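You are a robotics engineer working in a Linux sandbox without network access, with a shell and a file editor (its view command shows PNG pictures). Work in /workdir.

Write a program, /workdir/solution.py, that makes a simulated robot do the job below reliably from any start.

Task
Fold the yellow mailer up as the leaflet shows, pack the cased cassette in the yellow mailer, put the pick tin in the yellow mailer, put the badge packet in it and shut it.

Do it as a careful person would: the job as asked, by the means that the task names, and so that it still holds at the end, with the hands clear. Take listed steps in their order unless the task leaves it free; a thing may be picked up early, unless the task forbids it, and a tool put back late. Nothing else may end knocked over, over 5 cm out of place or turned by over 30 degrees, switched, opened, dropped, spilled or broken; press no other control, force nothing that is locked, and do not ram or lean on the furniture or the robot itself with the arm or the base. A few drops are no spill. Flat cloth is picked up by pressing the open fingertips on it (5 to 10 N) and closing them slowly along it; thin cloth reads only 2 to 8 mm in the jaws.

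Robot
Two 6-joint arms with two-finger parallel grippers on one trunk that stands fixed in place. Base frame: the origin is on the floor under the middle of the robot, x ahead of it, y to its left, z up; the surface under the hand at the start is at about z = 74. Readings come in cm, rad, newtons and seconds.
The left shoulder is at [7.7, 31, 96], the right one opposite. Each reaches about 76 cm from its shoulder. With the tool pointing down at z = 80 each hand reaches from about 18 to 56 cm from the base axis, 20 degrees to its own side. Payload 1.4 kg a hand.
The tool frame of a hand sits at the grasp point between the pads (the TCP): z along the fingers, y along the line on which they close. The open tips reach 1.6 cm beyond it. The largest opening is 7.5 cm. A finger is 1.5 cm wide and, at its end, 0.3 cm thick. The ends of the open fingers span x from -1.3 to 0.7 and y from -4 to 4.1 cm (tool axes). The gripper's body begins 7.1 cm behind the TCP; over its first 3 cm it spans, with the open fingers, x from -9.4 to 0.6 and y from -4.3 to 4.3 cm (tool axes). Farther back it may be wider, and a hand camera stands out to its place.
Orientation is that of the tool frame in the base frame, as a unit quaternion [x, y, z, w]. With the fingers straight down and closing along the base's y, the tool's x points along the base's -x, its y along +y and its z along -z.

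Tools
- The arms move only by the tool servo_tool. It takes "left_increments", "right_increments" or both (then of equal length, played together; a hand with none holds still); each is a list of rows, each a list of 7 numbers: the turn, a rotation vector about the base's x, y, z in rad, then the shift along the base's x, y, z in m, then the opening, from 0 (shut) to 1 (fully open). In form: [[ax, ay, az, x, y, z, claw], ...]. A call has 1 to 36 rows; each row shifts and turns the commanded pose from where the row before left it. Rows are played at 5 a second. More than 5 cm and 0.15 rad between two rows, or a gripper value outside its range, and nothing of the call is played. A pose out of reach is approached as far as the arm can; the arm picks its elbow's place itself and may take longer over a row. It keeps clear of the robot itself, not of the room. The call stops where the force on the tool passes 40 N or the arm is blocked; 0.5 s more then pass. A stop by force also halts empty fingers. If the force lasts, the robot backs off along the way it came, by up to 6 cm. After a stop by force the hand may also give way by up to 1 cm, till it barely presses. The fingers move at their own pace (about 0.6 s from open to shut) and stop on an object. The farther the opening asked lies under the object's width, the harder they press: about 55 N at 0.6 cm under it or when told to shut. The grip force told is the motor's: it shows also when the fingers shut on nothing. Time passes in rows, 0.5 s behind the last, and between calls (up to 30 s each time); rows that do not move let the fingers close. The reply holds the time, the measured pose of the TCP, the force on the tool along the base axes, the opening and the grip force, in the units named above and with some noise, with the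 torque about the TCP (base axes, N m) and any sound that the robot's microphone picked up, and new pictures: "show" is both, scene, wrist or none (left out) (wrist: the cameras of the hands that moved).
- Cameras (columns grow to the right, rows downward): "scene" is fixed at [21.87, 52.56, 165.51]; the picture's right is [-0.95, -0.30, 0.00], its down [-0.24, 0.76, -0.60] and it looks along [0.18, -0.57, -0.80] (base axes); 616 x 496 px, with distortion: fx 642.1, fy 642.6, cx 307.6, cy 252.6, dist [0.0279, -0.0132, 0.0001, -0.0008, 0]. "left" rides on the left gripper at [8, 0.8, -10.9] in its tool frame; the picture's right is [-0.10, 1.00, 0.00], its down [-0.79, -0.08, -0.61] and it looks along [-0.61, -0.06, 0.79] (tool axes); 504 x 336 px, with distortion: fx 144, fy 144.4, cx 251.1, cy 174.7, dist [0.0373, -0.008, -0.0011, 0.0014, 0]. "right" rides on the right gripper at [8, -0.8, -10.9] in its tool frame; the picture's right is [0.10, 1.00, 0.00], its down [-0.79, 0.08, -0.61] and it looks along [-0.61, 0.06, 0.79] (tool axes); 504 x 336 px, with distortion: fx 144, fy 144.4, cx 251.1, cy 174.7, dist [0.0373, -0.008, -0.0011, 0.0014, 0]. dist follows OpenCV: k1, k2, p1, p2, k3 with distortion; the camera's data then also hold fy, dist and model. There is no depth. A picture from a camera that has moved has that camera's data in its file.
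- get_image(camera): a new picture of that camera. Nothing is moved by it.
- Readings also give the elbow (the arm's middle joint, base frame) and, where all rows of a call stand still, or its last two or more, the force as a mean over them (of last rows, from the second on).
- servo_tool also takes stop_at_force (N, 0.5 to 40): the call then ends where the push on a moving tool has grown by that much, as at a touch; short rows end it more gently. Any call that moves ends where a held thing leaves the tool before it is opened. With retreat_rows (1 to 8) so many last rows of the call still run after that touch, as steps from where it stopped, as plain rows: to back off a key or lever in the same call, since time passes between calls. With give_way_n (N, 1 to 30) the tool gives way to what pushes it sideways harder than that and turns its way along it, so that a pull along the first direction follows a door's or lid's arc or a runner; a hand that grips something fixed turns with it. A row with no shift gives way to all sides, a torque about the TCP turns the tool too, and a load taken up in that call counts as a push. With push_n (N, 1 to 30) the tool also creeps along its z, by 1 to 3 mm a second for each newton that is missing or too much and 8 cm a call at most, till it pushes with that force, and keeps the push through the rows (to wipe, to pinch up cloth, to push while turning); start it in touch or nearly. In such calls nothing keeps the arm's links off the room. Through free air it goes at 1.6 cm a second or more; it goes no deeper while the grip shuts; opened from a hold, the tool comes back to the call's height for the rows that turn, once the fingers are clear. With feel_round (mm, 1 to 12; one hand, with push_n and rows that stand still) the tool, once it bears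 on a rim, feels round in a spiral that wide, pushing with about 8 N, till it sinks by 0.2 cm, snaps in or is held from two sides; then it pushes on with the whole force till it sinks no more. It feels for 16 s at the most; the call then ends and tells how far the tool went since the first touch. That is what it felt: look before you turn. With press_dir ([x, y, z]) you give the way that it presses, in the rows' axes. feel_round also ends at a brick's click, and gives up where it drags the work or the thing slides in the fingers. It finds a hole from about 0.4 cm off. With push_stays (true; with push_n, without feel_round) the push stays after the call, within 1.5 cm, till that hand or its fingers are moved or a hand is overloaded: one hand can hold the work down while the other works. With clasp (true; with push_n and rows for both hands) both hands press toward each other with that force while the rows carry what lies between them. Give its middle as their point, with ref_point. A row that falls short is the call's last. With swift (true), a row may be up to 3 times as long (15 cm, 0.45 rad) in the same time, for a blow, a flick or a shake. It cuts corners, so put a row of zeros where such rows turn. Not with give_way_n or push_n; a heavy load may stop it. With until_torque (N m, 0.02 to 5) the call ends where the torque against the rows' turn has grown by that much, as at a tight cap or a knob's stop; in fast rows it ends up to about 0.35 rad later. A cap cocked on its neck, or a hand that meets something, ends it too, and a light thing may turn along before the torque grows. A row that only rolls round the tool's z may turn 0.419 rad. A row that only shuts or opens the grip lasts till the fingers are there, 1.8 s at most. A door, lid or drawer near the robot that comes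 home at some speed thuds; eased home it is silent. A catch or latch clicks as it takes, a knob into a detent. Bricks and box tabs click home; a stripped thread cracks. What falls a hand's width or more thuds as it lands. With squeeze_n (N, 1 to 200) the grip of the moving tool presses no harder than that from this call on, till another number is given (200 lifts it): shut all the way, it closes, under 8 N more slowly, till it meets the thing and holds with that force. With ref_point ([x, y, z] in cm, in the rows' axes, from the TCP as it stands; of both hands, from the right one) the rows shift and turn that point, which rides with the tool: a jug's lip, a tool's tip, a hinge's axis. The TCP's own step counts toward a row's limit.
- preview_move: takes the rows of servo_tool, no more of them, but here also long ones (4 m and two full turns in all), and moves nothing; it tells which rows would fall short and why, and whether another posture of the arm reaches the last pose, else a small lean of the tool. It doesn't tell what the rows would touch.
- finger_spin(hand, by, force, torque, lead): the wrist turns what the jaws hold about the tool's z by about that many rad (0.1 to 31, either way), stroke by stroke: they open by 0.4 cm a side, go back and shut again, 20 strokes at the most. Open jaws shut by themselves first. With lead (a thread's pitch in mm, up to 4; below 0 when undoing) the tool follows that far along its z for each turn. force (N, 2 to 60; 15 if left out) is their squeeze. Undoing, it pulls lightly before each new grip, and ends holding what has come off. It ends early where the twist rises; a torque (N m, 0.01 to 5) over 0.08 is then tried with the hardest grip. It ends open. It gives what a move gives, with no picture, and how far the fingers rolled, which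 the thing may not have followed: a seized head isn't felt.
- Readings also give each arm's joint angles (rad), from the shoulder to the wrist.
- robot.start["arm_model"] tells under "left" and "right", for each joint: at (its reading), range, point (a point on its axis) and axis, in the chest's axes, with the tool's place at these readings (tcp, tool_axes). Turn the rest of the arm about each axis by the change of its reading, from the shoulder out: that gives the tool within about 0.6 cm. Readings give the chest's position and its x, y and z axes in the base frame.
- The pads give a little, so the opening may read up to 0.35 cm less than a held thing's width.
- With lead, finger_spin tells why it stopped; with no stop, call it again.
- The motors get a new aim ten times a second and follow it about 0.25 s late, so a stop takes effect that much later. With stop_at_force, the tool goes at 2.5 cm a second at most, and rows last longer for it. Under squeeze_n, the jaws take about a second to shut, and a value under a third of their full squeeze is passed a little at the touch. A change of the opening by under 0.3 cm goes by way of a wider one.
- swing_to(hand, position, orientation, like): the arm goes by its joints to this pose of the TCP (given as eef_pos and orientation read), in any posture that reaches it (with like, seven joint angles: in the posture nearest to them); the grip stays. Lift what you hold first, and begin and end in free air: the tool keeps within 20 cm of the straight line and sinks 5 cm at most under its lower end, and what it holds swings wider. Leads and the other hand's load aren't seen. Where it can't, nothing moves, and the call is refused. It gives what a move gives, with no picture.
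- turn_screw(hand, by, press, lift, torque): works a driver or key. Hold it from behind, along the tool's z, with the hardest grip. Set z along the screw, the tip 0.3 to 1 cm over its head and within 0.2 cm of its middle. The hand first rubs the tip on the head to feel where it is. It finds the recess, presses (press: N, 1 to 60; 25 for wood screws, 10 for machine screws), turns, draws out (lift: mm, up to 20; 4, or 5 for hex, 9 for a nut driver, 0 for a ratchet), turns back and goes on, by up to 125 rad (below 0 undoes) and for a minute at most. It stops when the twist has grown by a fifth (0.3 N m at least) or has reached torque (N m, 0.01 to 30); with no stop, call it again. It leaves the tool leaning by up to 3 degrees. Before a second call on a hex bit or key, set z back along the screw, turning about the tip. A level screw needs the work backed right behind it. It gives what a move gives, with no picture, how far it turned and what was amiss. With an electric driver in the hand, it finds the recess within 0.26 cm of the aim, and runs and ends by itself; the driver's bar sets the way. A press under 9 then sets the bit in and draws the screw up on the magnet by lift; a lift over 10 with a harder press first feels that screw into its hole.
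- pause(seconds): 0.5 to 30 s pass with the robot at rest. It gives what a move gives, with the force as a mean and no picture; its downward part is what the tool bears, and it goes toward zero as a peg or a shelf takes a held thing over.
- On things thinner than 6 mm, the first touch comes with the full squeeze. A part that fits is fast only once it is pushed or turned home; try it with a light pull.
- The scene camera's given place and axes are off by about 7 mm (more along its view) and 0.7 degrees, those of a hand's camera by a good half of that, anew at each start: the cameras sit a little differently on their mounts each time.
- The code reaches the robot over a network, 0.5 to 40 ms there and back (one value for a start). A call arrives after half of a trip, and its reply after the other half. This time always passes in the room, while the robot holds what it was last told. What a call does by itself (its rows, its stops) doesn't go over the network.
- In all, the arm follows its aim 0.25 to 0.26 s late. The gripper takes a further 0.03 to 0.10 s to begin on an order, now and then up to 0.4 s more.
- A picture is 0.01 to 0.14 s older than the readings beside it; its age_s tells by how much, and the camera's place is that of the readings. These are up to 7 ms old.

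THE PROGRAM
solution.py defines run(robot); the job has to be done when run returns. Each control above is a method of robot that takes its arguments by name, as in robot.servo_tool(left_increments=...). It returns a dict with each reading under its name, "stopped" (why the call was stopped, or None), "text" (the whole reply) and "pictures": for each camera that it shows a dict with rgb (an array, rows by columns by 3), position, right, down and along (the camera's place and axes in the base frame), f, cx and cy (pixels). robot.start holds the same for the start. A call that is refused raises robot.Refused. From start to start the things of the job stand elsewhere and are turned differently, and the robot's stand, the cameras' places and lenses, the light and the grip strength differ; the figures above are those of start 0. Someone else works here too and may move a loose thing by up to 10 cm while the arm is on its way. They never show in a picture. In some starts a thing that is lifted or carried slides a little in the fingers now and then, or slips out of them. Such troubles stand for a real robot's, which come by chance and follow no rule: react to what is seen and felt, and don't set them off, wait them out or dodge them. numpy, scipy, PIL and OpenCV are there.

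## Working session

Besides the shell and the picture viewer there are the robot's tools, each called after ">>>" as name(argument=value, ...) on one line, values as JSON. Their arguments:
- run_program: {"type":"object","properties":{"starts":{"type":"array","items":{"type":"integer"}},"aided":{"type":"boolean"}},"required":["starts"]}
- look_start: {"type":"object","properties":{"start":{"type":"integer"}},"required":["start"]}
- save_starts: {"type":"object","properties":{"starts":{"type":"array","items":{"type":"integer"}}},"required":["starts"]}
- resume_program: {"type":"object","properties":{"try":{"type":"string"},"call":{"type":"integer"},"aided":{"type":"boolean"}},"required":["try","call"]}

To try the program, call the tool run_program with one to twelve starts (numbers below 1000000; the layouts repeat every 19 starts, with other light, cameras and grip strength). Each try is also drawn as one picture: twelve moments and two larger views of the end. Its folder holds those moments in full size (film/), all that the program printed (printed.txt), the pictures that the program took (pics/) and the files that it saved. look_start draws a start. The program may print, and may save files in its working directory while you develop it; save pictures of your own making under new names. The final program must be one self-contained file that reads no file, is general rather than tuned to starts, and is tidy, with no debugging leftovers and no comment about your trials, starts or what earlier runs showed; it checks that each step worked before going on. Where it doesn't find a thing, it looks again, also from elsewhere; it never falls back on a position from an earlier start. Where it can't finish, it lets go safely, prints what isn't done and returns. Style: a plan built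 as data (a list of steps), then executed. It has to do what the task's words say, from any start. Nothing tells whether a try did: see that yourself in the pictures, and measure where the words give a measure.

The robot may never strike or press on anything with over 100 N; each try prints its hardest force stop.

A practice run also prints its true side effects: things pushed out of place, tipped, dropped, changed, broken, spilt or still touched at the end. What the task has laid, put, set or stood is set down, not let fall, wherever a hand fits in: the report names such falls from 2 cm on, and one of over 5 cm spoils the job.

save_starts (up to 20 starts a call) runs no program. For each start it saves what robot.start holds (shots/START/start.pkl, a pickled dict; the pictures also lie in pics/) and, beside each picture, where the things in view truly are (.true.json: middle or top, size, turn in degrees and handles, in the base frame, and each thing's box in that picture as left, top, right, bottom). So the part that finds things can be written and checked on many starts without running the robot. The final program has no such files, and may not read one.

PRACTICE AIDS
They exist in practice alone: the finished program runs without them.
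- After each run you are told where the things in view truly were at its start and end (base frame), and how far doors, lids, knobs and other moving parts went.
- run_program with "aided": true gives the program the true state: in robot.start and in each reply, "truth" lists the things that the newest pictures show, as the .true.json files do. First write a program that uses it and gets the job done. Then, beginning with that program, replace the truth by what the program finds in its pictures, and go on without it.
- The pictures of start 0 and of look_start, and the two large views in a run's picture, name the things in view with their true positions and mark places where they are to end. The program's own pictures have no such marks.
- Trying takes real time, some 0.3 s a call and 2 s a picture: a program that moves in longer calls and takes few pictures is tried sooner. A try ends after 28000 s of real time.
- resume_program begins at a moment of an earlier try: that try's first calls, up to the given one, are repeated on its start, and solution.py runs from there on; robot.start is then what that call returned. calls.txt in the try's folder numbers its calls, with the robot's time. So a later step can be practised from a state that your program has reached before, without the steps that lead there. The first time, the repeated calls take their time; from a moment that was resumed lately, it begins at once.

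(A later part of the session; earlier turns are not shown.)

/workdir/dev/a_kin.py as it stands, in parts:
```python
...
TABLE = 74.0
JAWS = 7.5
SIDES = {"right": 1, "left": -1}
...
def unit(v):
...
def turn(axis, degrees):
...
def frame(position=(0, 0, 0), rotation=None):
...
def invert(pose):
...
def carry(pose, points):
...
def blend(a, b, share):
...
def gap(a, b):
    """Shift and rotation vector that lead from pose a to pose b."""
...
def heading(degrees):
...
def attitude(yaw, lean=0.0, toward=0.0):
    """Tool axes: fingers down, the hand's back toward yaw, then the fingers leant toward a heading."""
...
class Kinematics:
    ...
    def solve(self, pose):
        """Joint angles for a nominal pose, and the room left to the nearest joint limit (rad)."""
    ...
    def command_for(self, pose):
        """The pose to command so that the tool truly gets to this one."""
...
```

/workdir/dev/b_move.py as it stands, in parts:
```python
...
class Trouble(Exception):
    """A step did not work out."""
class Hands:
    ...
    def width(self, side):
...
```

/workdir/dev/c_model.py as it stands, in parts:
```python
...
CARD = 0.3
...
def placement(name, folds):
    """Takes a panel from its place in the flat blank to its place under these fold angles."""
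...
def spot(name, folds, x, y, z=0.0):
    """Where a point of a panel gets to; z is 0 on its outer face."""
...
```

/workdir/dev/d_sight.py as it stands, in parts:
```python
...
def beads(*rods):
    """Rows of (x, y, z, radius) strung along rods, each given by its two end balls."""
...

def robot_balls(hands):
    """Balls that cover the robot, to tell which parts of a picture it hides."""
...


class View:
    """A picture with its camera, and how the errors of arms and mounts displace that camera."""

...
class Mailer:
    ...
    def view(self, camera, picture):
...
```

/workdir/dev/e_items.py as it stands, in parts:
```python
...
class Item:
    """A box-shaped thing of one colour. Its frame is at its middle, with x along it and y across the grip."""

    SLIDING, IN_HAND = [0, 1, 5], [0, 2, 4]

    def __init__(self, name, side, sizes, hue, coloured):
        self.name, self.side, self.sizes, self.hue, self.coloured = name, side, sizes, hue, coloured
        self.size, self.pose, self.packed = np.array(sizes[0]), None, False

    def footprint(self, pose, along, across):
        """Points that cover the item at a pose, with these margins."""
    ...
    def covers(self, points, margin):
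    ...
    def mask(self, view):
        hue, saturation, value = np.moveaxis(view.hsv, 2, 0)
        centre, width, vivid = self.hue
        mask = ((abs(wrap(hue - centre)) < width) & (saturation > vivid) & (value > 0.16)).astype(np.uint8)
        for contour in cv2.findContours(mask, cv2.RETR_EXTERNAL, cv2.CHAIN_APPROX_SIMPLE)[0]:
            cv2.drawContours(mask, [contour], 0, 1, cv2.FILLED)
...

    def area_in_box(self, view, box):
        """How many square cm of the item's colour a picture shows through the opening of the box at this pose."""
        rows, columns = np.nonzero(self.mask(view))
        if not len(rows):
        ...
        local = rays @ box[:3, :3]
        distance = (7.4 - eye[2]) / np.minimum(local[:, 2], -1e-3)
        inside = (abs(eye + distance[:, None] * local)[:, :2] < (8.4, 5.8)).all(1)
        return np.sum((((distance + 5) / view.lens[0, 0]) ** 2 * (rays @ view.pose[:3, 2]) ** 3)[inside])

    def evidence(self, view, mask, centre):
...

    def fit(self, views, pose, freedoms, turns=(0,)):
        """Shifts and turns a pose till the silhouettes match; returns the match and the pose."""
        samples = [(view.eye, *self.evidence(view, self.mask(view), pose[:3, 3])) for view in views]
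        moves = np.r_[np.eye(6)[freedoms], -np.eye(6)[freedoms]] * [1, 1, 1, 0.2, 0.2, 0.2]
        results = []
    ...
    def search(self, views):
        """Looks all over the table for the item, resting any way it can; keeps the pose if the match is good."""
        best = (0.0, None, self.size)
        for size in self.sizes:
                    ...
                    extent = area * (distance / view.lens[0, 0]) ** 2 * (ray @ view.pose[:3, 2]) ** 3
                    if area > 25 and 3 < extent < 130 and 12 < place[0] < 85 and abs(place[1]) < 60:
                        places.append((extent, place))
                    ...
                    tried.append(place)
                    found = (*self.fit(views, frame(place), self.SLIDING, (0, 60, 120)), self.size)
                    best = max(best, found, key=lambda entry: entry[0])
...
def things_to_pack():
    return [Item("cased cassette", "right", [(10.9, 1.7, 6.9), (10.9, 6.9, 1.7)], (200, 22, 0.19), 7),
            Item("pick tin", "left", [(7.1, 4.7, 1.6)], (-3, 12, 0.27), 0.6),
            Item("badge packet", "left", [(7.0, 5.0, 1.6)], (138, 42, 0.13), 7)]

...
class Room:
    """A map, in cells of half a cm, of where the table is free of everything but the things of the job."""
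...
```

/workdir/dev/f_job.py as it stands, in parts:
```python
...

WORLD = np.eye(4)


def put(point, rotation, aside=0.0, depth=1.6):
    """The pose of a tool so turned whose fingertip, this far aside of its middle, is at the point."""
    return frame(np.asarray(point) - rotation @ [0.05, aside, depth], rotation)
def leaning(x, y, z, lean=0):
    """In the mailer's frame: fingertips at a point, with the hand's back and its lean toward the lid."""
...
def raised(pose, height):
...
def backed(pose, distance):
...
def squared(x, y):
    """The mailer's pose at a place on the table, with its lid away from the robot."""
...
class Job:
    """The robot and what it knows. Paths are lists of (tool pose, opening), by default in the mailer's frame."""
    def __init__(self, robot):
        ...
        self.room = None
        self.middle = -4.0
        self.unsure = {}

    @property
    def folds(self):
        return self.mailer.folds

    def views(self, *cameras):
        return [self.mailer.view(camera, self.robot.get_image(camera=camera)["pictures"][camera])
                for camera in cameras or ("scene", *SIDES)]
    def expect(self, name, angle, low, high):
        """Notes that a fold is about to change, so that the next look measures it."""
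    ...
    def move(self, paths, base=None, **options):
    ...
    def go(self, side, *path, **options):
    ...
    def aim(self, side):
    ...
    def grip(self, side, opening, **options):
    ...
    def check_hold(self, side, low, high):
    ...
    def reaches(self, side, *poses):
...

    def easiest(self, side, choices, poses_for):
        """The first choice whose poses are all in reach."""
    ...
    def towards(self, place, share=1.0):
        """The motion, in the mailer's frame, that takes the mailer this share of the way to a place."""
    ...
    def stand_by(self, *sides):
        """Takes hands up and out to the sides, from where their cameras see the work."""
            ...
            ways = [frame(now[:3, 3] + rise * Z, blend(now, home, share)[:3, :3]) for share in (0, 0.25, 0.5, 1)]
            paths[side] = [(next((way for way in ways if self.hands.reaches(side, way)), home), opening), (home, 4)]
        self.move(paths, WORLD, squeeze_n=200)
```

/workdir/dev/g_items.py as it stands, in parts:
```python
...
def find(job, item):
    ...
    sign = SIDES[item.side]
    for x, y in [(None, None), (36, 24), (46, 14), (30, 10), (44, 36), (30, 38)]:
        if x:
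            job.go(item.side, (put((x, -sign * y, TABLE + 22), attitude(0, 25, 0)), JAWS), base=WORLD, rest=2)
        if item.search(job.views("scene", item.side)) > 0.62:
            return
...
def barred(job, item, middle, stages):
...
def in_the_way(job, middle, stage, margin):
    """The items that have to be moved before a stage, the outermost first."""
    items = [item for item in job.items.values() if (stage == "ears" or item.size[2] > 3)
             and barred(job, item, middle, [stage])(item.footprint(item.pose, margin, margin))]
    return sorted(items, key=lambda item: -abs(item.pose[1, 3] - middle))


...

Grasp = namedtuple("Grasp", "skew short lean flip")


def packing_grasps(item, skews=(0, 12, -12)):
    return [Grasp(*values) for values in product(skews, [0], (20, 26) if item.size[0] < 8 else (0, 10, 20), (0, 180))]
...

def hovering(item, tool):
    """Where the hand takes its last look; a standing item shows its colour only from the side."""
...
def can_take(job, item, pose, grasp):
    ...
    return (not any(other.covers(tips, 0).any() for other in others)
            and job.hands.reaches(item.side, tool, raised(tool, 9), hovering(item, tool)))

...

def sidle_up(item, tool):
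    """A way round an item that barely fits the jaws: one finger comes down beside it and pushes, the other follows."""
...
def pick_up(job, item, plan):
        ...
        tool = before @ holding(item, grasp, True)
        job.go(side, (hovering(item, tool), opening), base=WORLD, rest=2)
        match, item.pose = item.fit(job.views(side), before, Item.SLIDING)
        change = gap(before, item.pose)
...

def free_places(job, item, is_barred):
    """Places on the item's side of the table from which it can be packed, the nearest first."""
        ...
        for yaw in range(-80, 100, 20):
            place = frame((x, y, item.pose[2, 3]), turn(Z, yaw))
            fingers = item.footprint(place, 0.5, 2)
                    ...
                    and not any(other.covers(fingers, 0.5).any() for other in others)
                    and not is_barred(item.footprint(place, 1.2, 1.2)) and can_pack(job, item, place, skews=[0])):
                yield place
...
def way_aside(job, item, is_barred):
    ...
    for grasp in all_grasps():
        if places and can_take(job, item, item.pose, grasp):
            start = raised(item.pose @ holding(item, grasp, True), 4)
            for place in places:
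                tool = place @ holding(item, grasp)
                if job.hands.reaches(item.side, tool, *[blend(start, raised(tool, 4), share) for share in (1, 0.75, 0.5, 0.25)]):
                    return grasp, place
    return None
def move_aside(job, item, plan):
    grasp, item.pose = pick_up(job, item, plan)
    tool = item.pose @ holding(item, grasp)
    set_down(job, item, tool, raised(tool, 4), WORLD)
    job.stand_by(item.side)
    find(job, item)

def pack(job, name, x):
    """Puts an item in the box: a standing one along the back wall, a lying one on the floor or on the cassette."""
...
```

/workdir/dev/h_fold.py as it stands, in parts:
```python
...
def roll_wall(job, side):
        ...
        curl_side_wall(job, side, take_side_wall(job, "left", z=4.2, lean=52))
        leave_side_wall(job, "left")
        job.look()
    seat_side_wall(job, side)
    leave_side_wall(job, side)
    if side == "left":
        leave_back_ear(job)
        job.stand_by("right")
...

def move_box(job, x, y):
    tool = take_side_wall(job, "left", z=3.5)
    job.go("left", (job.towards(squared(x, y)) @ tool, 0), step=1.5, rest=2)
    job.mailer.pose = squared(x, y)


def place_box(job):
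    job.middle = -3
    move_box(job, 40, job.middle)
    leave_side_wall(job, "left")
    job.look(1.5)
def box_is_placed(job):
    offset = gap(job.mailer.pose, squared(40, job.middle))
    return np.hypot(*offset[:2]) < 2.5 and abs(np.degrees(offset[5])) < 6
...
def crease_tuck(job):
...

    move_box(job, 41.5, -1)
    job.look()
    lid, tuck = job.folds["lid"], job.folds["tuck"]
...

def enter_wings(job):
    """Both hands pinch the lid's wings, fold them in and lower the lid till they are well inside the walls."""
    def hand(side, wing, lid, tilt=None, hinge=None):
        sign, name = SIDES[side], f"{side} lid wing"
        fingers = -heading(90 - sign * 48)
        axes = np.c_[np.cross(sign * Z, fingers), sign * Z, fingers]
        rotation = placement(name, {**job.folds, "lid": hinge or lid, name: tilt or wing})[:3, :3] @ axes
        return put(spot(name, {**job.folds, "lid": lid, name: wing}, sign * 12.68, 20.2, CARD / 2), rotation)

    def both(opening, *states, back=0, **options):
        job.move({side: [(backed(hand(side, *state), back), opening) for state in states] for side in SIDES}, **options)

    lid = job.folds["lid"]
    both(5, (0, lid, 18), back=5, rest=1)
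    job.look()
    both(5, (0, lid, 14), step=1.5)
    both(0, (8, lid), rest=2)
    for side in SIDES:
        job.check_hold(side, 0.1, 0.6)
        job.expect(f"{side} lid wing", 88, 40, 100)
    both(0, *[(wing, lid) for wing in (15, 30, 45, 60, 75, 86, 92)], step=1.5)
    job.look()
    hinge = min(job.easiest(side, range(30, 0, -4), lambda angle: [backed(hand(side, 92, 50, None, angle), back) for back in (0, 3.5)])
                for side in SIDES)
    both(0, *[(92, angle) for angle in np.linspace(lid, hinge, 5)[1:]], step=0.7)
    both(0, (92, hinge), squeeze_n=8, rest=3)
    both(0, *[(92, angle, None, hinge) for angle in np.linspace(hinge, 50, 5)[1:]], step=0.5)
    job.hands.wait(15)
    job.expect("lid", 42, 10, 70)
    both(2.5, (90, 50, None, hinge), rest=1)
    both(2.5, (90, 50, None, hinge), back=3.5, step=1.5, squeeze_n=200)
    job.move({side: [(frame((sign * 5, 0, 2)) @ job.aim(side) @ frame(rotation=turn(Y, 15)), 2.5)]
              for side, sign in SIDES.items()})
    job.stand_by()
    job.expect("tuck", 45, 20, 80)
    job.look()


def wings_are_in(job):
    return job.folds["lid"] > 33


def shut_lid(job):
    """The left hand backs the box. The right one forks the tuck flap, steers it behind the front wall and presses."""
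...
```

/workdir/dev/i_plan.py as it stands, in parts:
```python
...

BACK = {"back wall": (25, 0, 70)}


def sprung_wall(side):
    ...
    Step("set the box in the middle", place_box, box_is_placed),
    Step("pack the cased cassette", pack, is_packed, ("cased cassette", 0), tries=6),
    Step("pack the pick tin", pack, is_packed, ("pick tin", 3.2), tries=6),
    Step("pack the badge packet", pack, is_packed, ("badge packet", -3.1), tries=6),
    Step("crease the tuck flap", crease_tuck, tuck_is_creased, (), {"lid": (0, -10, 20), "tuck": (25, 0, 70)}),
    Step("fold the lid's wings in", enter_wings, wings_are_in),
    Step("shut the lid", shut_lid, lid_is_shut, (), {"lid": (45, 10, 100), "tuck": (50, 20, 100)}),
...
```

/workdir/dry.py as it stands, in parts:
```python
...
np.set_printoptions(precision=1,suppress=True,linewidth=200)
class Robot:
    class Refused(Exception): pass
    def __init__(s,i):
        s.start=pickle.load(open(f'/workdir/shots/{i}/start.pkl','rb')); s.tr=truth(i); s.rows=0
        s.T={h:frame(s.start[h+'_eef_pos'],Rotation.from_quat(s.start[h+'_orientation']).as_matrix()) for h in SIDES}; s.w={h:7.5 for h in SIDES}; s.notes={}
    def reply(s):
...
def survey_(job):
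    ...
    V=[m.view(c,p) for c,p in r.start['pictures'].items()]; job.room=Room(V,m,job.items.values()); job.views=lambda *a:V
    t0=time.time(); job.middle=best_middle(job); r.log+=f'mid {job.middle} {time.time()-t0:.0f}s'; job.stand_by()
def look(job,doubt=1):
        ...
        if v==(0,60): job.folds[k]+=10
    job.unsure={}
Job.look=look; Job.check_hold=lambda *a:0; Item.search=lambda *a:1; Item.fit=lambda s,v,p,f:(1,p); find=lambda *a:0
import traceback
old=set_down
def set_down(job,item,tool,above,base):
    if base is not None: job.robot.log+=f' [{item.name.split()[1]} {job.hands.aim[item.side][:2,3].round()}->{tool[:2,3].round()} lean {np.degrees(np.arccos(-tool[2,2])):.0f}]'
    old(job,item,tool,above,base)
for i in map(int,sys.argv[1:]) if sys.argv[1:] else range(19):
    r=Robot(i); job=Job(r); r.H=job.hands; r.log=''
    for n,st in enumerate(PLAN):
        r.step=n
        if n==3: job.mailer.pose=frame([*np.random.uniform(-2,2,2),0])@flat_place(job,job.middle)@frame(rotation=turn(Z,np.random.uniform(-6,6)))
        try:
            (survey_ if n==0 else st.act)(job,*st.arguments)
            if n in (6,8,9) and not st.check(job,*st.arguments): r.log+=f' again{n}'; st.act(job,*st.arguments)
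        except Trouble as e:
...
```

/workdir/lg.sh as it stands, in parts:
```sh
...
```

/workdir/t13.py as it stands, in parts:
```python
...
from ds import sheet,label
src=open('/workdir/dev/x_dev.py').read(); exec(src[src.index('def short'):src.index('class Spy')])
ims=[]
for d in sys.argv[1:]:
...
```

View /workdir/v.png

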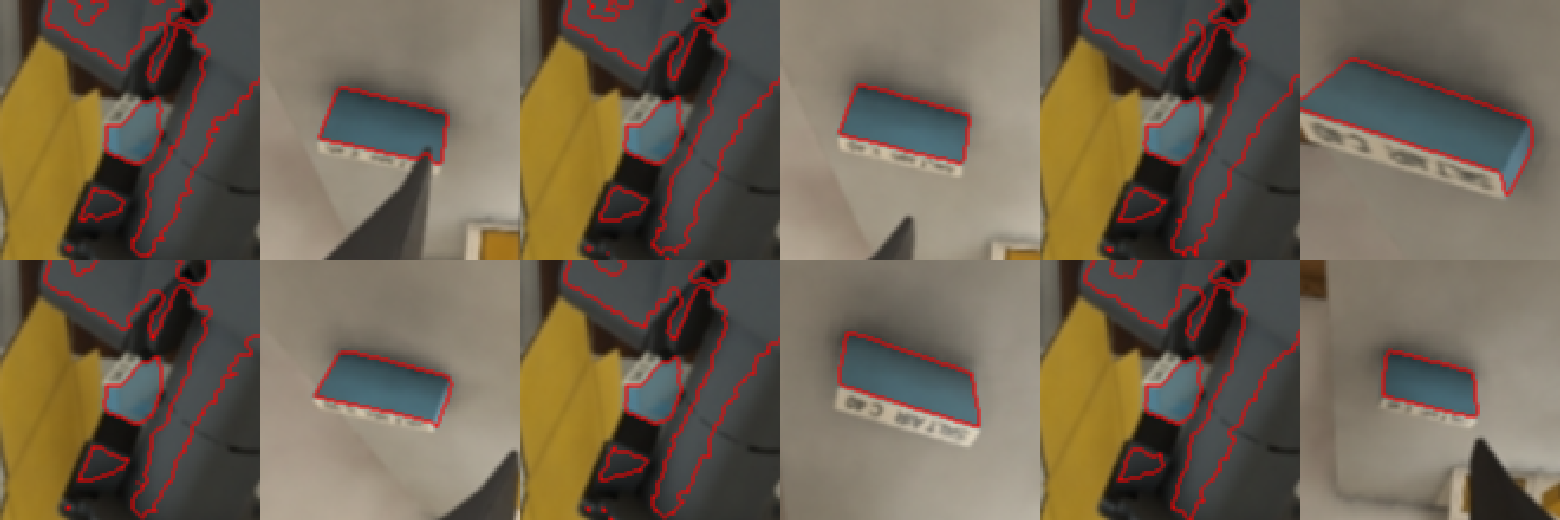

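```bash
cd /workdir && python3 - <<'P'
from ed import *
between('d_sight.py','def robot_balls(hands):','class View:','''def arm_balls(arm, pose, opening):
    """Balls that cover an arm whose tool is at this pose."""
    joints, axes = arm.links(arm.solve(arm.command_for(pose))[0])[:2]
    motor = joints[4] + 6.5 * np.sign(arm.axes[4, 0]) * axes[4]
    links = beads(*[([*a, 6.0], [*b, 5.5]) for a, b in zip(joints[:3], joints[1:4])],
                  ([*joints[3], 4.5], [*motor, 4.5]), ([*joints[4], 4.0], [*motor, 4.5]))
    rods = [((-4.4, 0, -11, 3.6), (-4.4, 0, -21, 4.0)), ((0, 0, -11, 1.2), (8, 0, -11, 1.2)),
            ((8, -0.8, -11, 2.2), (8, 0.8, -11, 2.2))]
    rods += [((x, -3.6, -8.3, 2.3), (x, 3.6, -8.3, 2.3)) for x in (-1, -4.4, -7.8)]
    rods += [((0, sign * (opening / 2 + 0.2), 1.1, 1.0), (x, sign * (opening / 2 + 1.3), -6.2, 2.0))
             for sign in (-1, 1) for x in (-0.5, -3.5, -6.5)]
    hand = beads(*rods)
    return np.vstack([links, np.c_[carry(pose, hand[:, :3]), hand[:, 3]]])


def robot_balls(hands):
    """Balls that cover the robot, to tell which parts of a picture it hides."""
    shelf = beads(*[((x, -40, 83.2, 4.8), (x, 40, 83.2, 4.8)) for x in (12.7, 6, -1)])
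    return np.vstack([shelf, *[arm_balls(hands.arm[side], hands.pose(side), hands.width(side)) for side in SIDES]])


''')
sub('e_items.py',
('''        self.size, self.pose, self.packed = np.array(sizes[0]), None, False
''','''        self.size, self.pose = np.array(sizes[0]), None
        self.lifted = self.packed = False
'''),
('''        centre, width, vivid = self.hue
''','''        centre, width, vivid = self.hue
        vivid = np.where(view.layers[..., 2] < 400, 0.35, vivid)        # the robot's grey can be tinted
'''),
('''    def area_in_box(self, view, box):
        """How many square cm of the item's colour a picture shows through the opening of the box at this pose."""
''','''    def area_in_box(self, view, box, reach):
        """How many square cm of the item's colour a picture shows in the box, from its front wall to this y."""
'''),
('''        distance = (7.4 - eye[2]) / np.minimum(local[:, 2], -1e-3)
        inside = (abs(eye + distance[:, None] * local)[:, :2] < (8.4, 5.8)).all(1)
        return np.sum((((distance + 5) / view.lens[0, 0]) ** 2 * (rays @ view.pose[:3, 2]) ** 3)[inside])
''','''        rim, floor = ((z - eye[2]) / np.minimum(local[:, 2:], -1e-3) for z in (7.4, 1.9))
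        inside = (abs(eye + rim * local)[:, :2] < (8.4, 5.8)).all(1) & ((eye + floor * local)[:, 1] < reach)
        return np.sum(((floor[:, 0] / view.lens[0, 0]) ** 2 * (rays @ view.pose[:3, 2]) ** 3)[inside])
'''),
('''        """Looks all over the table for the item, resting any way it can; keeps the pose if the match is good."""
''','''        """Looks over the item's side of the table for it, resting any way it can; returns the best match."""
'''),
('''12 < place[0] < 85 and abs(place[1]) < 60:''','''12 < place[0] < 85 and -60 < SIDES[self.side] * place[1] * -1 < 60:'''),
('''(-3, 12, 0.27)''','''(-6, 16, 0.27)'''),
('''(138, 42, 0.13)''','''(145, 53, 0.13)'''),
)
sub('e_items.py',('''-60 < SIDES[self.side] * place[1] * -1 < 60:''','''-60 < SIDES[self.side] * place[1] < 15:'''))
sub('f_job.py',
('''        self.middle = -4.0
''','''        self.middle = -4.0
        self.lid_stands = False
'''),
('''    def easiest(self''','''    def is_clear(self, side, *poses):
        """Whether a hand, with a thing in it, gets to these poses in the world without touching the standing box."""
        def clearance(pose):
            balls = np.r_[arm_balls(self.hands.arm[side], pose, JAWS), [[*pose[:3, 3], 4]]]
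            points = carry(invert(self.mailer.pose), balls[:, :3])
            return min((np.linalg.norm(points - np.clip(points, *corners), axis=1) - balls[:, 3]).min()
                       for corners in OPEN_BOX)

        return self.hands.reaches(side, *poses) and not (self.lid_stands and any(clearance(pose) < 0.7 for pose in poses))

    def way_round(self, side, start, goal):
        """Poses in the world that lead to a goal, as far out from the box as they need to be; None if there are none."""
        outward = SIDES[side] * self.mailer.pose[:3, 0]
        for distance in (-99, 22, 26, 30, 34):
            way = [frame(outward * max(0, distance - outward @ (pose - self.mailer.pose)[:3, 3])) @ pose
                   for pose in (start, goal)] + [goal]
            legs = [(a, b, int(np.linalg.norm(gap(a, b) * (1, 1, 1, 9, 9, 9)) / 4) + 2) for a, b in zip([start, *way], way)]
            if all(self.is_clear(side, blend(a, b, share)) for a, b, count in legs for share in np.linspace(0, 1, count)[1:]):
                return way
        return None

    def travel(self, side, goal, opening, **options):
        """Takes a hand to a pose in the world, round the box if that is in the way."""
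        way = self.way_round(side, self.hands.aim[side], goal) or [goal]
        self.go(side, *[(pose, opening) for pose in way], base=WORLD, **options)

    def easiest(self'''),
('''            paths[side] = [(next((way for way in ways if self.hands.reaches(side, way)), home), opening), (home, 4)]
''','''            up = next((way for way in ways if self.hands.reaches(side, way)), home)
            way = self.lid_stands and self.way_round(side, up, home) or [home]
            paths[side] = [(up, opening), *[(pose, 4) for pose in way]]
'''),
('''WORLD = np.eye(4)
''','''WORLD = np.eye(4)

# Opposite corners of the folded tray, of its upright lid with the wings, and of the tuck flap.
OPEN_BOX = [((-9.6, -6.6, 0), (9.6, 6.8, 7.8)), ((-14.7, 6.3, 8), (14.7, 7.8, 18.6)), ((-8, 7, 18), (8, 8.8, 26))]
'''))
sub('g_items.py',
('''    for x, y in [(None, None), (36, 24), (46, 14), (30, 10), (44, 36), (30, 38)]:
        if x:
            job.go(item.side, (put((x, -sign * y, TABLE + 22), attitude(0, 25, 0)), JAWS), base=WORLD, rest=2)
''','''    for x, aside in [(None, None), (36, 26), (46, 19), (30, 14), (44, 34), (30, 34)]:
        if x:
            job.travel(item.side, put((x, job.middle - sign * aside, TABLE + 22), attitude(0, 25, 0)), JAWS, rest=2)
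'''),
('''            and job.hands.reaches(item.side, tool, raised(tool, 9), hovering(item, tool)))''',
 '''            and job.is_clear(item.side, tool, raised(tool, 9), hovering(item, tool)))'''),
('''        job.go(side, (hovering(item, tool), opening), base=WORLD, rest=2)
''','''        job.travel(side, hovering(item, tool), opening, rest=2)
'''),
('''                if job.hands.reaches(item.side, tool, *[blend''','''                if job.is_clear(item.side, tool, *[blend'''),
)
between('g_items.py','def pack(job, name, x):',None,'''def peek(job, item):
    """Looks into the box from above and notes whether the item is there."""
    job.go(item.side, (leaning(0, -2, 12, 15), 4), rest=2)
    views = job.look(1.5)
    reach = 2.2 if item.size[2] < 3 else 20
    item.packed = max(item.area_in_box(view, job.mailer.pose, reach) for view in views) > 4
    job.go(item.side, (leaning(SIDES[item.side] * 16, -4, 14, 20), 4))
    job.stand_by(item.side)


def pack(job, name, x):
    """Puts an item in the box: a standing one along the back wall, a lying one on the floor or on the cassette."""
    def poses(grasp):
        """In the mailer's frame: the tool beside the box, over it and down in it."""
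        height = CARD + item.size[2] / 2
        if item.size[2] > 3:
            place = frame((x, 3.4, height), turn(X, 6) @ turn(Z, 180))
        elif item is cassette:
            place = frame((x, 0, height), turn(Z, 180))
        else:
            place = frame((x, -1.1, height + cassette.size[2] * (cassette.size[2] < 3)), turn(Z, 90))
        tool = place @ holding(item, grasp._replace(flip=0))
        above = frame((0, -2.4 * (item.size[2] > 3), 10)) @ tool
        return frame((SIDES[side] * 19 - x, -1, 1)) @ above, above, tool

    def plan():
        for grasp in packing_grasps(item):
            start, beside = raised(item.pose @ holding(item, grasp, True), 5), job.mailer.pose @ poses(grasp)[0]
            way = can_take(job, item, item.pose, grasp) and job.way_round(side, start, beside)
            if way:
                return grasp, [start, *way]
        return None

    def near_box(points):
        return (abs(carry(invert(job.mailer.pose), points)[:, 0]) < 21).any()

    item, cassette = job.items[name], job.items["cased cassette"]
    side = item.side
    if item.lifted:
        peek(job, item)
        if item.packed:
            return
    find(job, item)
    if plan() is None:
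        move_aside(job, item, lambda: way_aside(job, item, near_box))
    grasp, way = pick_up(job, item, plan)
    item.lifted = True
    job.go(side, *[(pose, 0) for pose in way], base=WORLD, step=3)
    job.check_hold(side, item.size[1] - 0.5, item.size[1] + 0.4)
    beside, above, tool = poses(grasp)
    if lower(job, item, tool, above, job.mailer.pose) > 2.5:
        job.go(side, (above, 0), (beside, 0), step=2)
        job.go(side, *[(pose, 0) for pose in way[::-1]], base=WORLD, step=3)
        set_down(job, item, raised(way[0], -5))
        raise Trouble(f"the {name} does not go down into the box")
    release(job, item, job.mailer.pose @ above)
    peek(job, item)


def is_packed(job, name, x):
    return job.items[name].packed
''')
between('g_items.py','def set_down(job','def free_places(','''def lower(job, item, tool, above, base):
    """Takes the held item down till the tool is at this pose; returns how far it stays above that."""
    job.go(item.side, (above, 0), base=base, step=3)
    job.check_hold(item.side, item.size[1] - 0.5, item.size[1] + 0.4)
    for pose in (raised(tool, 4), raised(tool, 2), tool):
        job.go(item.side, (pose, 0), base=base, step=1.5, rest=1)
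        height = job.hands.pose(item.side)[2, 3]
        if height > (base @ pose)[2, 3] + 1.6:
            break
    return height - (base @ tool)[2, 3]


def release(job, item, above):
    opening = min(JAWS, job.hands.width(item.side) + 1.0)
    job.grip(item.side, opening, rest=2)
    job.go(item.side, (above, opening), base=WORLD, step=1.5, squeeze_n=200)


def set_down(job, item, tool):
    lower(job, item, tool, raised(tool, 4), WORLD)
    release(job, item, raised(tool, 4))


''')
sub('g_items.py',('''    tool = item.pose @ holding(item, grasp)
    set_down(job, item, tool, raised(tool, 4), WORLD)
''','''    set_down(job, item, item.pose @ holding(item, grasp))
'''))
sub('h_fold.py',('''    leave_side_wall(job, "left")
    job.look(1.5)


def box_is''','''    leave_side_wall(job, "left")
    job.lid_stands = True
    job.look(1.5)


def box_is'''),
('''    move_box(job, 41.5, -1)
''','''    job.lid_stands = False
    move_box(job, 41.5, -1)
'''))
between('h_fold.py','def enter_wings(job):','def shut_lid(job):','''def enter_wings(job):
    """Both hands pinch the lid's wings, fold them in and start them between the walls. One then presses the lid on."""
    def hand(side, wing, lid, tilt=0):
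        sign, name = SIDES[side], f"{side} lid wing"
        wing = max(wing, start[name])
        fingers = -heading(90 - sign * 48)
        axes = np.c_[np.cross(sign * Z, fingers), sign * Z, fingers]
        rotation = placement(name, {**start, "lid": lid, name: max(wing, tilt)})[:3, :3] @ axes
        return put(spot(name, {**start, "lid": lid, name: wing}, sign * 12.68, 20.2, CARD / 2), rotation)

    def both(opening, *states, back=0, **options):
        job.move({side: [(backed(hand(side, *state), back), opening) for state in states] for side in SIDES}, **options)

    def leave_wing(side):
        tool = hand(side, 90, low)
        job.go(side, (tool, 2.5), (backed(tool, 3.5), 2.5), step=1.5)
        job.go(side, (frame((SIDES[side] * 7, 0, 2)) @ backed(tool, 3.5) @ frame(rotation=turn(Y, 15)), 2.5))
        job.stand_by(side)

    def on_tuck(lid, tuck, off=0.2):
        return put(spot("tuck", {**start, "lid": lid, "tuck": tuck}, 2.5, 27.75, -off), attitude(90, 15, 90)), 0

    start = dict(job.folds)
    lid = start["lid"]
    both(5, (0, lid, 18), back=5, rest=1)
    job.look()
    both(5, (0, lid, 14), step=1.5)
    both(0, (8, lid), rest=2)
    for side in SIDES:
        job.check_hold(side, 0.1, 0.6)
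        job.expect(f"{side} lid wing", 88, 40, 100)
    both(0, *[(wing, lid) for wing in (15, 30, 45, 60, 75, 86, 93)], step=1.5)
    job.look()
    low = min(job.easiest(side, np.arange(120, 109, -2) - start["back wall"],
                          lambda angle: [backed(hand(side, 93, angle), back) for back in (0, 3.5)]) for side in SIDES)
    both(0, *[(93, angle) for angle in np.linspace(lid, low, 5)[1:]], step=0.7, rest=2)
    job.folds["lid"] = low
    leave_wing("right")
    job.go("right", (leaning(18, -4, 24, 20), 0), on_tuck(low, start["tuck"], 4))
    job.go("right", on_tuck(low, start["tuck"] + 6), step=1)
    leave_wing("left")
    job.go("right", *[on_tuck(angle, 44 + angle / 4) for angle in np.linspace(low, 72, 9)[1:]], step=0.8, rest=5)
    job.go("right", (raised(job.aim("right"), 9), 0), step=1.5)
    job.stand_by()
    job.expect("lid", 42, 0, 70)
    job.expect("tuck", 45, 20, 80)
    for side in SIDES:
        job.expect(f"{side} lid wing", 86, 35, 95)
    job.look(1.5)


def wings_are_in(job):
    return job.folds["lid"] > 30 and all(job.folds[f"{side} lid wing"] > 72 for side in SIDES)


''')
sub('i_plan.py',('''    Step("fold the lid's wings in", enter_wings, wings_are_in),''','''    Step("fold the lid's wings in", enter_wings, wings_are_in, (), LID),'''),
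('''BACK = {"back wall": (25, 0, 70)}
''','''BACK = {"back wall": (25, 0, 70)}
LID = {"lid": (15, -10, 100), "tuck": (45, 20, 100), "left lid wing": (55, -5, 95), "right lid wing": (55, -5, 95)}
'''))
s=open('dry.py').read()
s=s[:s.index('old=set_down')]+'''old=set_down
def set_down(job,item,tool):
    job.robot.log+=f' [{job.robot.step}{item.name.split()[1][:3]} {job.hands.aim[item.side][:2,3].round()}->{tool[:2,3].round()} lean {np.degrees(np.arccos(-tool[2,2])):.0f}]'
    old(job,item,tool)
Item.area_in_box=lambda *a:9
_wr=Job.way_round
def wr(job,side,a,b):
    w=_wr(job,side,a,b); c=sys._getframe(1).f_code.co_name
    if c=='travel' and w is None: job.robot.log+=f' NOWAY{job.robot.step}'
    return w
Job.way_round=wr
'''+s[s.index('for i in map(int'):]
s=s.replace("    job.unsure={}\nJob.look","    job.unsure={}; return [0]\nJob.look")
open('dry.py','w').write(s)
P
./mk.sh dev; (python3 dry.py 0 1 2 3 4 5 6 7 8 9 > /tmp/d1.txt 2>&1 &) ; time python3 dry.py 10 11 12 13 14 15 16 17 18 > /tmp/d2.txt 2>&1; sleep 25; cat /tmp/d1.txt /tmp/d2.txt | sed -E 's/\.( |\])/\1/g; s/\[1(cas|tin|pac)[^l]*lean [-0-9]*\]//g; s/\[5cas[^l]*lean [-0-9]*\]//g' | cut -c1-300
```

```text
0 x 19.5 1691 mid -6 1s   [17tin [65 20]->[47 22] lean 40] 
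1 x 31.5 1647 mid 2 3s   
2 x 29.0 1753 mid -6 2s    [18pac [68 10]->[60 22] lean 48] 
3 x 17.5 1736 mid -6 2s   [17tin [54 14]->[60 22] lean 40] 
4 x 18.0 1729 mid -6 3s     
5 x 21.0 1682 mid -6 1s   [16cas [ 50 -34]->[ 51 -35] lean 48] 
6 x 17.5 1706 mid -4 2s    
7 x 25.5 1684 mid -6 2s   
8 x 31.0 1752 mid 4 3s    again9 
9 x 25.5 1190 mid -8 3s   FAIL 17 there is no way to move the pick tin [('pack', 319), ('move_aside', 269)] 
10 x 17.0 1734 mid 2 7s    [16cas [ 46 -29]->[ 51 -28] lean 48] 
11 x 21.5 1736 mid -4 6s     
12 x 21.0 1654 mid -2 1s   
13 x 18.0 1678 mid 0 1s  [18pac [22 34]->[24 32] lean 20] 
14 x 29.5 1159 mid 0 1s  FAIL 17 there is no way to move the pick tin [('pack', 319), ('move_aside', 269)] 
15 x 20.0 1659 mid 2 8s   
16 x 31.0 1206 mid -6 7s  FAIL 18 there is no way to move the badge packet [('pack', 319), ('move_aside', 269)] 
17 x 18.5 1673 mid 0 2s   
18 x 16.0 1661 mid -4 1s   
real	1m41.694s
user	1m40.125s
sys	0m0.536s
```

```bash
cd /workdir && cat > /tmp/t.py <<'P'
import sys
src=open('/workdir/dry.py').read()
exec(src[:src.index('for i in map(int')])
r=Robot(5); job=Job(r); job.mailer.pose=squared(40,-3); job.lid_stands=True
it=job.items['cased cassette']; job.items['pick tin'].packed=job.items['badge packet'].packed=True
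def poses(grasp):
    place = frame((0, 3.4, 3.75), turn(X, 6) @ turn(Z, 180)); tool = place @ holding(it, grasp._replace(flip=0))
    return frame((19, -1, 1)) @ frame((0, -2.4, 10)) @ tool
t0=time.time()
for x,y in ((50,-34),(46,-29)):
  for yaw in range(-80,100,20):
    it.pose=frame((x,y,77.45),turn(Z,yaw)); o=''
    for g in packing_grasps(it,[0]):
        tool=it.pose@holding(it,g,True)
        o+=' '+''.join('.r'[job.hands.reaches('right',p)] if not job.is_clear('right',p) else 'C' for p in (tool,raised(tool,9),hovering(it,tool)))+'-W'[bool(job.way_round('right',raised(tool,5),job.mailer.pose@poses(g)))]
    print(x,y,yaw,o)
print(time.time()-t0)
P
python3 /tmp/t.py
```

```text
50 -34 -80  CC.W CC.W CC.W CC.W CC.W CC.W
50 -34 -60  CC.W ...- CC.W ...- CC.W ...-
50 -34 -40  CC.W ...- CC.W ...- CCrW ...-
50 -34 -20  CC.W ...- CCCW ...- CCCW ...-
50 -34 0  CCCW ...- CCrW ...- CCrW ...-
50 -34 20  CCrW ...- CCrW ...- CCrW ...-
50 -34 40  CCrW ...- CCCW ...- CCCW ...-
50 -34 60  CCCW CC.- CCCW CC.- CCCW ...-
50 -34 80  CCCW CCC- CCCW CCC- CCCW CCC-
46 -29 -80  CC.W rC.W rC.W CC.W rC.- CC.W
46 -29 -60  CC.W rCrW CC.W ...- CCrW ...-
46 -29 -40  CC.W ...- CCrW ...- CCrW ...-
46 -29 -20  CCrW ...- CCrW ...- CCrW ...-
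46 -29 0  CCrW ...- CCrW ...- CCrW ...-
46 -29 20  CCrW ...- CCrW ...- CCCW ...-
46 -29 40  CCrW ...- CCCW ...- CCCW ...-
46 -29 60  rCCW ...- CCCW ...- CCCW ...-
46 -29 80  CCCW CCC- CCCW rCC- CCCW rCC-
3.239994764328003
```

```bash
cd /workdir && python3 - <<'P'
from ed import *
between('f_job.py','    def is_clear(self','    def easiest(self','''    def is_clear(self, side, poses, box):
        """Whether a hand, with a thing in it, gets to these poses in the world and keeps off the open box, if any."""
        def clearance(pose):
            balls = np.r_[arm_balls(self.hands.arm[side], pose, JAWS), [[*pose[:3, 3], 4]]]
            points = carry(invert(box), balls[:, :3])
            return min((np.linalg.norm(points - np.clip(points, *corners), axis=1) - balls[:, 3]).min()
                       for corners in OPEN_BOX)

        return self.hands.reaches(side, *poses) and (box is None or all(clearance(pose) > 0.7 for pose in poses))

    def way_round(self, side, start, goal, box):
        """Poses in the world that lead to a goal, as far out from the box as they need to be; None if there are none."""
        if box is None:
            return [goal]
        outward = SIDES[side] * box[:3, 0]
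        for distance in (-99, 23, 28, 33):
            way = [frame(outward * max(0, distance - outward @ (pose - box)[:3, 3])) @ pose for pose in (start, goal)]
            legs = [(a, b, np.linalg.norm(gap(a, b) * (1, 1, 1, 9, 9, 9))) for a, b in zip([start, *way], [*way, goal])]
            poses = [blend(a, b, 1 - along / length) for a, b, length in legs for along in np.arange(0, length - 0.1, 4)]
            if self.is_clear(side, poses, box):
                return [*way, goal]
        return None

    def travel(self, side, goal, opening, **options):
        """Takes a hand to a pose in the world, round the box if that is in the way."""
        way = self.way_round(side, self.hands.aim[side], goal, self.box) or [goal]
        self.go(side, *[(pose, opening) for pose in way], base=WORLD, **options)

''')
sub('f_job.py',('''            way = self.lid_stands and self.way_round(side, up, home) or [home]
''','''            way = self.way_round(side, up, home, self.box) or [home]
'''),
('''        self.lid_stands = False
''','''        self.packing = False
'''),
('''    def views(self''','''    @property
    def box(self):
        """The pose of the box while it stands open to be packed."""
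        return self.mailer.pose if self.packing else None

    def views(self'''))
sub('h_fold.py',('job.lid_stands = True','job.packing = True'),('job.lid_stands = False','job.packing = False'),
('''    job.middle = -3
    move_box(job, 40, job.middle)
''','''    job.middle = PACKING_PLACE[1, 3]
    move_box(job, PACKING_PLACE)
'''),
('''def move_box(job, x, y):
    tool = take_side_wall(job, "left", z=3.5)
    job.go("left", (job.towards(squared(x, y)) @ tool, 0), step=1.5, rest=2)
    job.mailer.pose = squared(x, y)
''','''def move_box(job, place):
    tool = take_side_wall(job, "left", z=3.5)
    job.go("left", (job.towards(place) @ tool, 0), step=1.5, rest=2)
    job.mailer.pose = place
'''),('move_box(job, 41.5, -1)','move_box(job, squared(41.5, -1))'),
('gap(job.mailer.pose, squared(40, job.middle))','gap(job.mailer.pose, PACKING_PLACE)'))
sub('e_items.py',
('''    def __init__(self, name, side, sizes, hue, coloured):
        self.name, self.side, self.sizes, self.hue, self.coloured = name, side, sizes, hue, coloured
''','''    def __init__(self, name, side, slot, sizes, hue, coloured):
        """The slot is the item's x in the box; it is coloured from its top down to the given depth."""
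        self.name, self.side, self.slot, self.sizes, self.hue, self.coloured = name, side, slot, sizes, hue, coloured
'''),
('"right", [(10.9','"right", 0, [(10.9'),('"left", [(7.1','"left", 3.2, [(7.1'),('"left", [(7.0','"left", -3.1, [(7.0'),
('''    SLIDING, IN_HAND = [0, 1, 5], [0, 2, 4]

''',''),
('''    def fit(self, views, pose, freedoms, turns=(0,)):''','''    def fit(self, views, pose, turns=(0,)):'''),
('''np.r_[np.eye(6)[freedoms], -np.eye(6)[freedoms]] * [1, 1, 1, 0.2, 0.2, 0.2]''','''[sign * move for move in np.diag([1, 1, 0, 0, 0, 0.2])[[0, 1, 5]] for sign in (1, -1)]'''),
('frame(place), self.SLIDING, (0, 60, 120))','frame(place), (0, 45, 90, 135))'))
sub('i_plan.py',('("cased cassette", 0)','("cased cassette",)'),('("pick tin", 3.2)','("pick tin",)'),('("badge packet", -3.1)','("badge packet",)'))
between('g_items.py','def hovering(','def sidle_up(','''def hovering(job, item, tool, box):
    """Where the hand can take its last look, or None; a standing item shows its colour only from the side."""
    aside = tool[:3, 1] * np.sign(tool[1, 1])
    poses = [frame(7 * Z + distance * aside) @ tool for distance in ((12, -12, 8) if item.size[2] > 3 else [0])]
    return next((pose for pose in poses if pose[1, 3] > -50 and job.is_clear(item.side, [pose], box)), None)


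def can_take(job, item, pose, grasp, box):
    tool = pose @ holding(item, grasp, True)
    tips = carry(tool, list(product((-2, 0.7), (-4.3, 4.3), [1])))
    others = [other for other in job.items.values() if other is not item and not other.packed]
    return (not any(other.covers(tips, 0).any() for other in others)
            and job.is_clear(item.side, [tool, raised(tool, 9)], box) and hovering(job, item, tool, box) is not None)


def packing_poses(job, item, grasp):
    """In the mailer's frame: the tool beside the box, over it and down in it.
    A standing cassette goes along the back wall; the lying things go on the floor, or on a lying cassette."""
    cassette, height = job.items["cased cassette"], CARD + item.size[2] / 2
    if item.size[2] > 3:
        place = frame((item.slot, 3.4, height), turn(X, 6) @ turn(Z, 180))
    elif item is cassette:
        place = frame((item.slot, 0, height), turn(Z, 180))
    else:
        place = frame((item.slot, -1.1, height + cassette.size[2] * (cassette.size[2] < 3)), turn(Z, 90))
    tool = place @ holding(item, grasp._replace(flip=0))
    above = frame((0, -2.4 * (item.size[2] > 3), 10)) @ tool
    return frame((SIDES[item.side] * 19 - item.slot, -1, 1)) @ above, above, tool


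def way_in(job, item, pose, box, **limits):
    """A grasp for packing an item that lies at this pose, and the way from there to the box; None if there is none."""
    for grasp in packing_grasps(item, **limits):
        if can_take(job, item, pose, grasp, box):
            start = raised(pose @ holding(item, grasp, True), 5)
            way = job.way_round(item.side, start, box @ packing_poses(job, item, grasp)[0], box)
            if way:
                return grasp, [start, *way]
    return None


def can_pack(job, item, pose, margin, **limits):
    """Whether an item could be packed from a pose, even if the box came to stand a little nearer to it than planned."""
    box = frame(unit((pose - PACKING_PLACE)[:3, 3] * (1, 1, 0)) * (1.5 + margin)) @ PACKING_PLACE
    return way_in(job, item, pose, box if job.box is None else job.box, **limits) is not None


''')
sub('g_items.py',
('''Grasp = namedtuple("Grasp", "skew short lean flip")
''','''Grasp = namedtuple("Grasp", "skew short lean flip")

PACKING_PLACE = squared(40, -3)
'''),
('job.travel(side, hovering(item, tool), opening, rest=2)','job.travel(side, hovering(job, item, tool, job.box), opening, rest=2)'),
('item.fit(job.views(side), before, Item.SLIDING)','item.fit(job.views(side), before)'),
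('''and not is_barred(item.footprint(place, 1.2, 1.2)) and can_pack(job, item, place, skews=[0])):''',
 '''and not is_barred(item.footprint(place, 1.2, 1.2)) and can_pack(job, item, place, 1.2, skews=[0])):'''),
('''can_take(job, item, item.pose, grasp):
            start = raised(item.pose @ holding(item, grasp, True), 4)
            for place in places:
                tool = place @ holding(item, grasp)
                if job.is_clear(item.side, tool, *[blend(start, raised(tool, 4), share) for share in (1, 0.75, 0.5, 0.25)]):
''','''can_take(job, item, item.pose, grasp, job.box):
            start = raised(item.pose @ holding(item, grasp, True), 4)
            for place in places:
                tool = place @ holding(item, grasp)
                between = [blend(start, raised(tool, 4), share) for share in (1, 0.75, 0.5, 0.25)]
                if job.is_clear(item.side, [tool, *between], job.box):
'''),
('''    items = [item for item in job.items.values() if (stage == "ears" or item.size[2] > 3)
             and barred(job, item, middle, [stage])(item.footprint(item.pose, margin, margin))]
''','''    items = [item for item in job.items.values() if (stage == "ears" or item.size[2] > 3)
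             and (barred(job, item, middle, [stage])(item.footprint(item.pose, margin, margin))
                  or item.size[2] < 3 and not can_pack(job, item, item.pose, margin))]
'''))
between('g_items.py','def pack(job, name, x):',None,'''def pack(job, name):
    """Puts an item in the box. If it does not go down there, it is taken back to where it lay."""
    def near_box(points):
        return (abs(carry(invert(job.box), points)[:, 0]) < 19).any()

    item = job.items[name]
    if item.lifted:
        peek(job, item)
        if item.packed:
            return
    find(job, item)
    if way_in(job, item, item.pose, job.box) is None:
        move_aside(job, item, lambda: way_aside(job, item, near_box))
    grasp, way = pick_up(job, item, lambda: way_in(job, item, item.pose, job.box))
    item.lifted = True
    job.go(item.side, *[(pose, 0) for pose in way], base=WORLD, step=3)
    job.check_hold(item.side, item.size[1] - 0.5, item.size[1] + 0.4)
    _, above, tool = (job.box @ pose for pose in packing_poses(job, item, grasp))
    if lower(job, item, tool, above) > 2.5:
        job.go(item.side, *[(pose, 0) for pose in [above, *way[::-1]]], base=WORLD, step=3)
        set_down(job, item, raised(way[0], -5))
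        raise Trouble(f"the {name} does not go down into the box")
    release(job, item, above)
    peek(job, item)


def is_packed(job, name):
    return job.items[name].packed
''')
sub('g_items.py',('def lower(job, item, tool, above, base):','def lower(job, item, tool, above):'),
('(above, 0), base=base, step=3)','(above, 0), base=WORLD, step=3)'),('(pose, 0), base=base, step=1.5, rest=1)','(pose, 0), base=WORLD, step=1.5, rest=1)'),
('(base @ pose)[2, 3]','pose[2, 3]'),('(base @ tool)[2, 3]','tool[2, 3]'),('raised(tool, 4), WORLD)','raised(tool, 4))'))
s=open('dry.py').read()
s=s.replace("def wr(job,side,a,b):\n    w=_wr(job,side,a,b)","def wr(job,side,a,b,box):\n    w=_wr(job,side,a,b,box)").replace("lambda s,v,p,f:(1,p)","lambda s,v,p:(1,p)")
open('dry.py','w').write(s)
P
cat > dr.sh <<'P'
#!/bin/bash
cd /workdir; python3 dry.py 0 2 4 6 8 10 12 14 16 18 > /tmp/d1.txt 2>&1 & python3 dry.py 1 3 5 7 9 11 13 15 17 > /tmp/d2.txt 2>&1; wait
cat /tmp/d1.txt /tmp/d2.txt | sed -E 's/\.( |\])/\1/g; s/\[ /[/g; s/  +/ /g; s/ lean 0//g' | sort -n | cut -c1-300
P
chmod +x dr.sh; ./mk.sh dev; time ./dr.sh
```

```text
0 x 19.5 1694 mid -6 5s [1cas [45 -39]->[36 -39]] [1tin [65 20]->[60 17] lean 40] [5cas [36 -39]->[51 -36]] 
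1 x 31.5 1654 mid 2 4s [1cas [44 -31]->[39 -32]] [5cas [39 -32]->[51 -27]] 
2 x 29.0 1763 mid -6 16s [1cas [56 -41]->[35 -41] lean 15] [1tin [47 21]->[39 26]] [1pac [68 10]->[60 18] lean 48] [5cas [36 -40]->[48 -38]] 
3 x 17.5 1667 mid -6 11s [1pac [37 21]->[52 24]] [1tin [40 9]->[58 15] lean 15] 
4 x 18.0 1721 mid -6 7s [1cas [52 -38]->[35 -39] lean 15] [1pac [28 20]->[51 27]] [1tin [49 8]->[60 32] lean 30] [5cas [36 -39]->[51 -37]] 
5 x 21.0 1634 mid -6 4s [1pac [51 20]->[51 26]] [5cas [35 -38]->[52 -36]] 
6 x 17.5 1704 mid -4 4s [1cas [50 -36]->[33 -38]] [1tin [27 22]->[27 24]] [5cas [33 -38]->[49 -36]] 
7 x 25.5 1680 mid -6 10s [1tin [45 19]->[36 26]] [1pac [34 5]->[58 20]] 
8 x 31.0 1748 mid 4 7s [1cas [57 -31]->[38 -32] lean 30] [1tin [58 32]->[59 33] lean 15] [5cas [39 -32]->[51 -27]] again9 
9 x 25.5 1671 mid -10 9s [1pac [42 17]->[42 21]] [1tin [51 10]->[32 21] lean 15] [5cas [36 -47]->[51 -42]] 
10 x 17.0 1682 mid 2 11s [1cas [44 -30]->[33 -30]] [1pac [34 33]->[34 33]] [5cas [33 -30]->[49 -28]] 
11 x 21.5 1729 mid -4 16s [1cas [49 -35]->[36 -36]] [1tin [42 25]->[43 27]] [1pac [33 21]->[30 26]] [5cas [35 -36]->[55 -36] lean 15] 
12 x 21.0 1663 mid -2 2s [1cas [41 -32]->[30 -33]] [5cas [30 -33]->[54 -32]] 
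13 x 18.0 1671 mid 0 8s [1pac [22 34]->[24 32] lean 20] [1tin [50 20]->[55 21]] 
14 x 29.5 1708 mid -4 10s [1pac [51 26]->[52 27]] [1tin [69 14]->[60 17] lean 48] [5cas [47 -42]->[48 -39]] 
15 x 20.0 1657 mid 2 36s [1pac [39 22]->[54 22]] [1tin [56 13]->[60 26] lean 30] 
16 x 31.0 1204 mid -6 11s [1tin [47 17]->[37 26]] FAIL 18 there is no way to move the badge packet [('pack', 331), ('move_aside', 303)] 
17 x 18.5 1668 mid 0 10s [1pac [33 25]->[52 30]] [1tin [21 13]->[55 20] lean 20] 
18 x 16.0 1654 mid -4 8s [1tin [38 18]->[25 26]] [1pac [51 8]->[56 16] lean 15] 
real	4m46.334s
user	9m24.217s
sys	0m0.975s
```

```bash
cd /workdir && python3 - <<'P'
s=open('dry.py').read()
s=s.replace("    t0=time.time(); job.middle","""    real=[f for f in sorted(glob.glob('/workdir/runs/0[7-9]*_start*/states.pkl')+glob.glob('/workdir/runs/1*_start*/states.pkl')) if int(f.split('_start')[1].split('/')[0])%19==r.i%19]
    for f in real[::-1]:
        S=pickle.load(open(f,'rb'))
        if 0 in S and 1 in S:
            st=unplain(S[1]); vars(job.room).update(st['room']); job.room.free=np.unpackbits(np.frombuffer(st['room']['free'],np.uint8)).reshape(Room.SHAPE)>0; r.log+='real '; break
    t0=time.time(); job.middle""").replace("s.rows=0\n","s.rows=0; s.i=i\n").replace("class Robot:","src=open('/workdir/dev/x_dev.py').read(); exec(src[src.index('def short'):src.index('class Spy')])\nclass Robot:")
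open('dry.py','w').write(s)
P
cat > /tmp/t.py <<'P'
import sys
src=open('/workdir/dry.py').read()
exec(src[:src.index('for i in map(int')])
ims=[]
for i in map(int,sys.argv[1:]):
    r=Robot(i); job=Job(r); r.H=job.hands; r.log=''; r.step=0; survey_(job); print(i,r.log,job.room.near,job.mailer.pose[:2,3],[it.pose[:2,3] for it in job.items.values()])
    im=np.dstack([job.room.free*200]*3).astype(np.uint8)
    g=np.dstack([*np.mgrid[:160,:240]*.5+Room.CORNER[:,None,None],np.full((160,240),TABLE)])
    im[job.mailer.covers(carry(invert(job.mailer.pose),g))]=(230,200,0)
    for it,c in zip(job.items.values(),((0,0,255),(255,0,0),(0,160,0))): im[it.covers(g,0)]=c
    it=job.items['badge packet']
    for p in islice(free_places(job,it,barred(job,it,job.middle,['ears'])),200): im[int((p[0,3]-10)*2),int((p[1,3]+60)*2)]=(255,0,255)
    ims.append(cv2.resize(im[::-1,::-1],None,fx=3,fy=3,interpolation=0))
cv2.imwrite('/workdir/v.png',np.hstack(ims)[...,::-1])
P
python3 /tmp/t.py 16 14; ./lg.sh 071 35 1 2 | grep -E "^==|#|SEARCH|FIT" | cut -c1-150
```

```text
16 real mid -8 8s 30.0 [ 46.2 -18.3] [array([ 41.1, -48.4]), array([46.8, 17.3]), array([38.8,  5. ])]
14 real mid -4 8s 30.5 [44.2 -7.7] [array([ 47.1, -42.4]), array([69.8, 14.3]), array([51.2, 26.2])]
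== 1 make room for folding call 23 t 16
 FIT pick tin pics..19 0.87 [46.2 17.1 74.8 144.4] size[7.1 4.7 1.6] err[-0.6 -0.2 0 1.4]
 SEARCH pick tin pics..21 0.89 [43 20.7 74.8 -0.2] size[7.1 4.7 1.6] err[-0.5 -0.6 0 0.8]
 FIT badge packet pics..22 0.89 [38.2 4.4 74.8 17.9] size[7 5 1.6] err[-0.6 -0.6 0 -2.1]
 SEARCH badge packet pics..24 0.91 [34 20.7 74.8 1.4] size[7 5 1.6] err[-0.5 -0.6 0 0.4]
== 2 square the blank up call 47 t 59
# Not yet done: square the blank up.
```

```bash
cd /workdir && python3 dry.py 16 9 | cut -c1-300; ./mk.sh dev
```

```text
16 x 30.0 1633 real mid -8 9s [1tin [47. 17.]->[39. 24.] lean 0] [1pac [38.  5.]->[58. 21.] lean 15] 
9 x 24.5 1655 real mid -6 11s [1pac [42. 17.]->[33. 27.] lean 0] [1tin [51. 10.]->[58. 21.] lean 15] 
```

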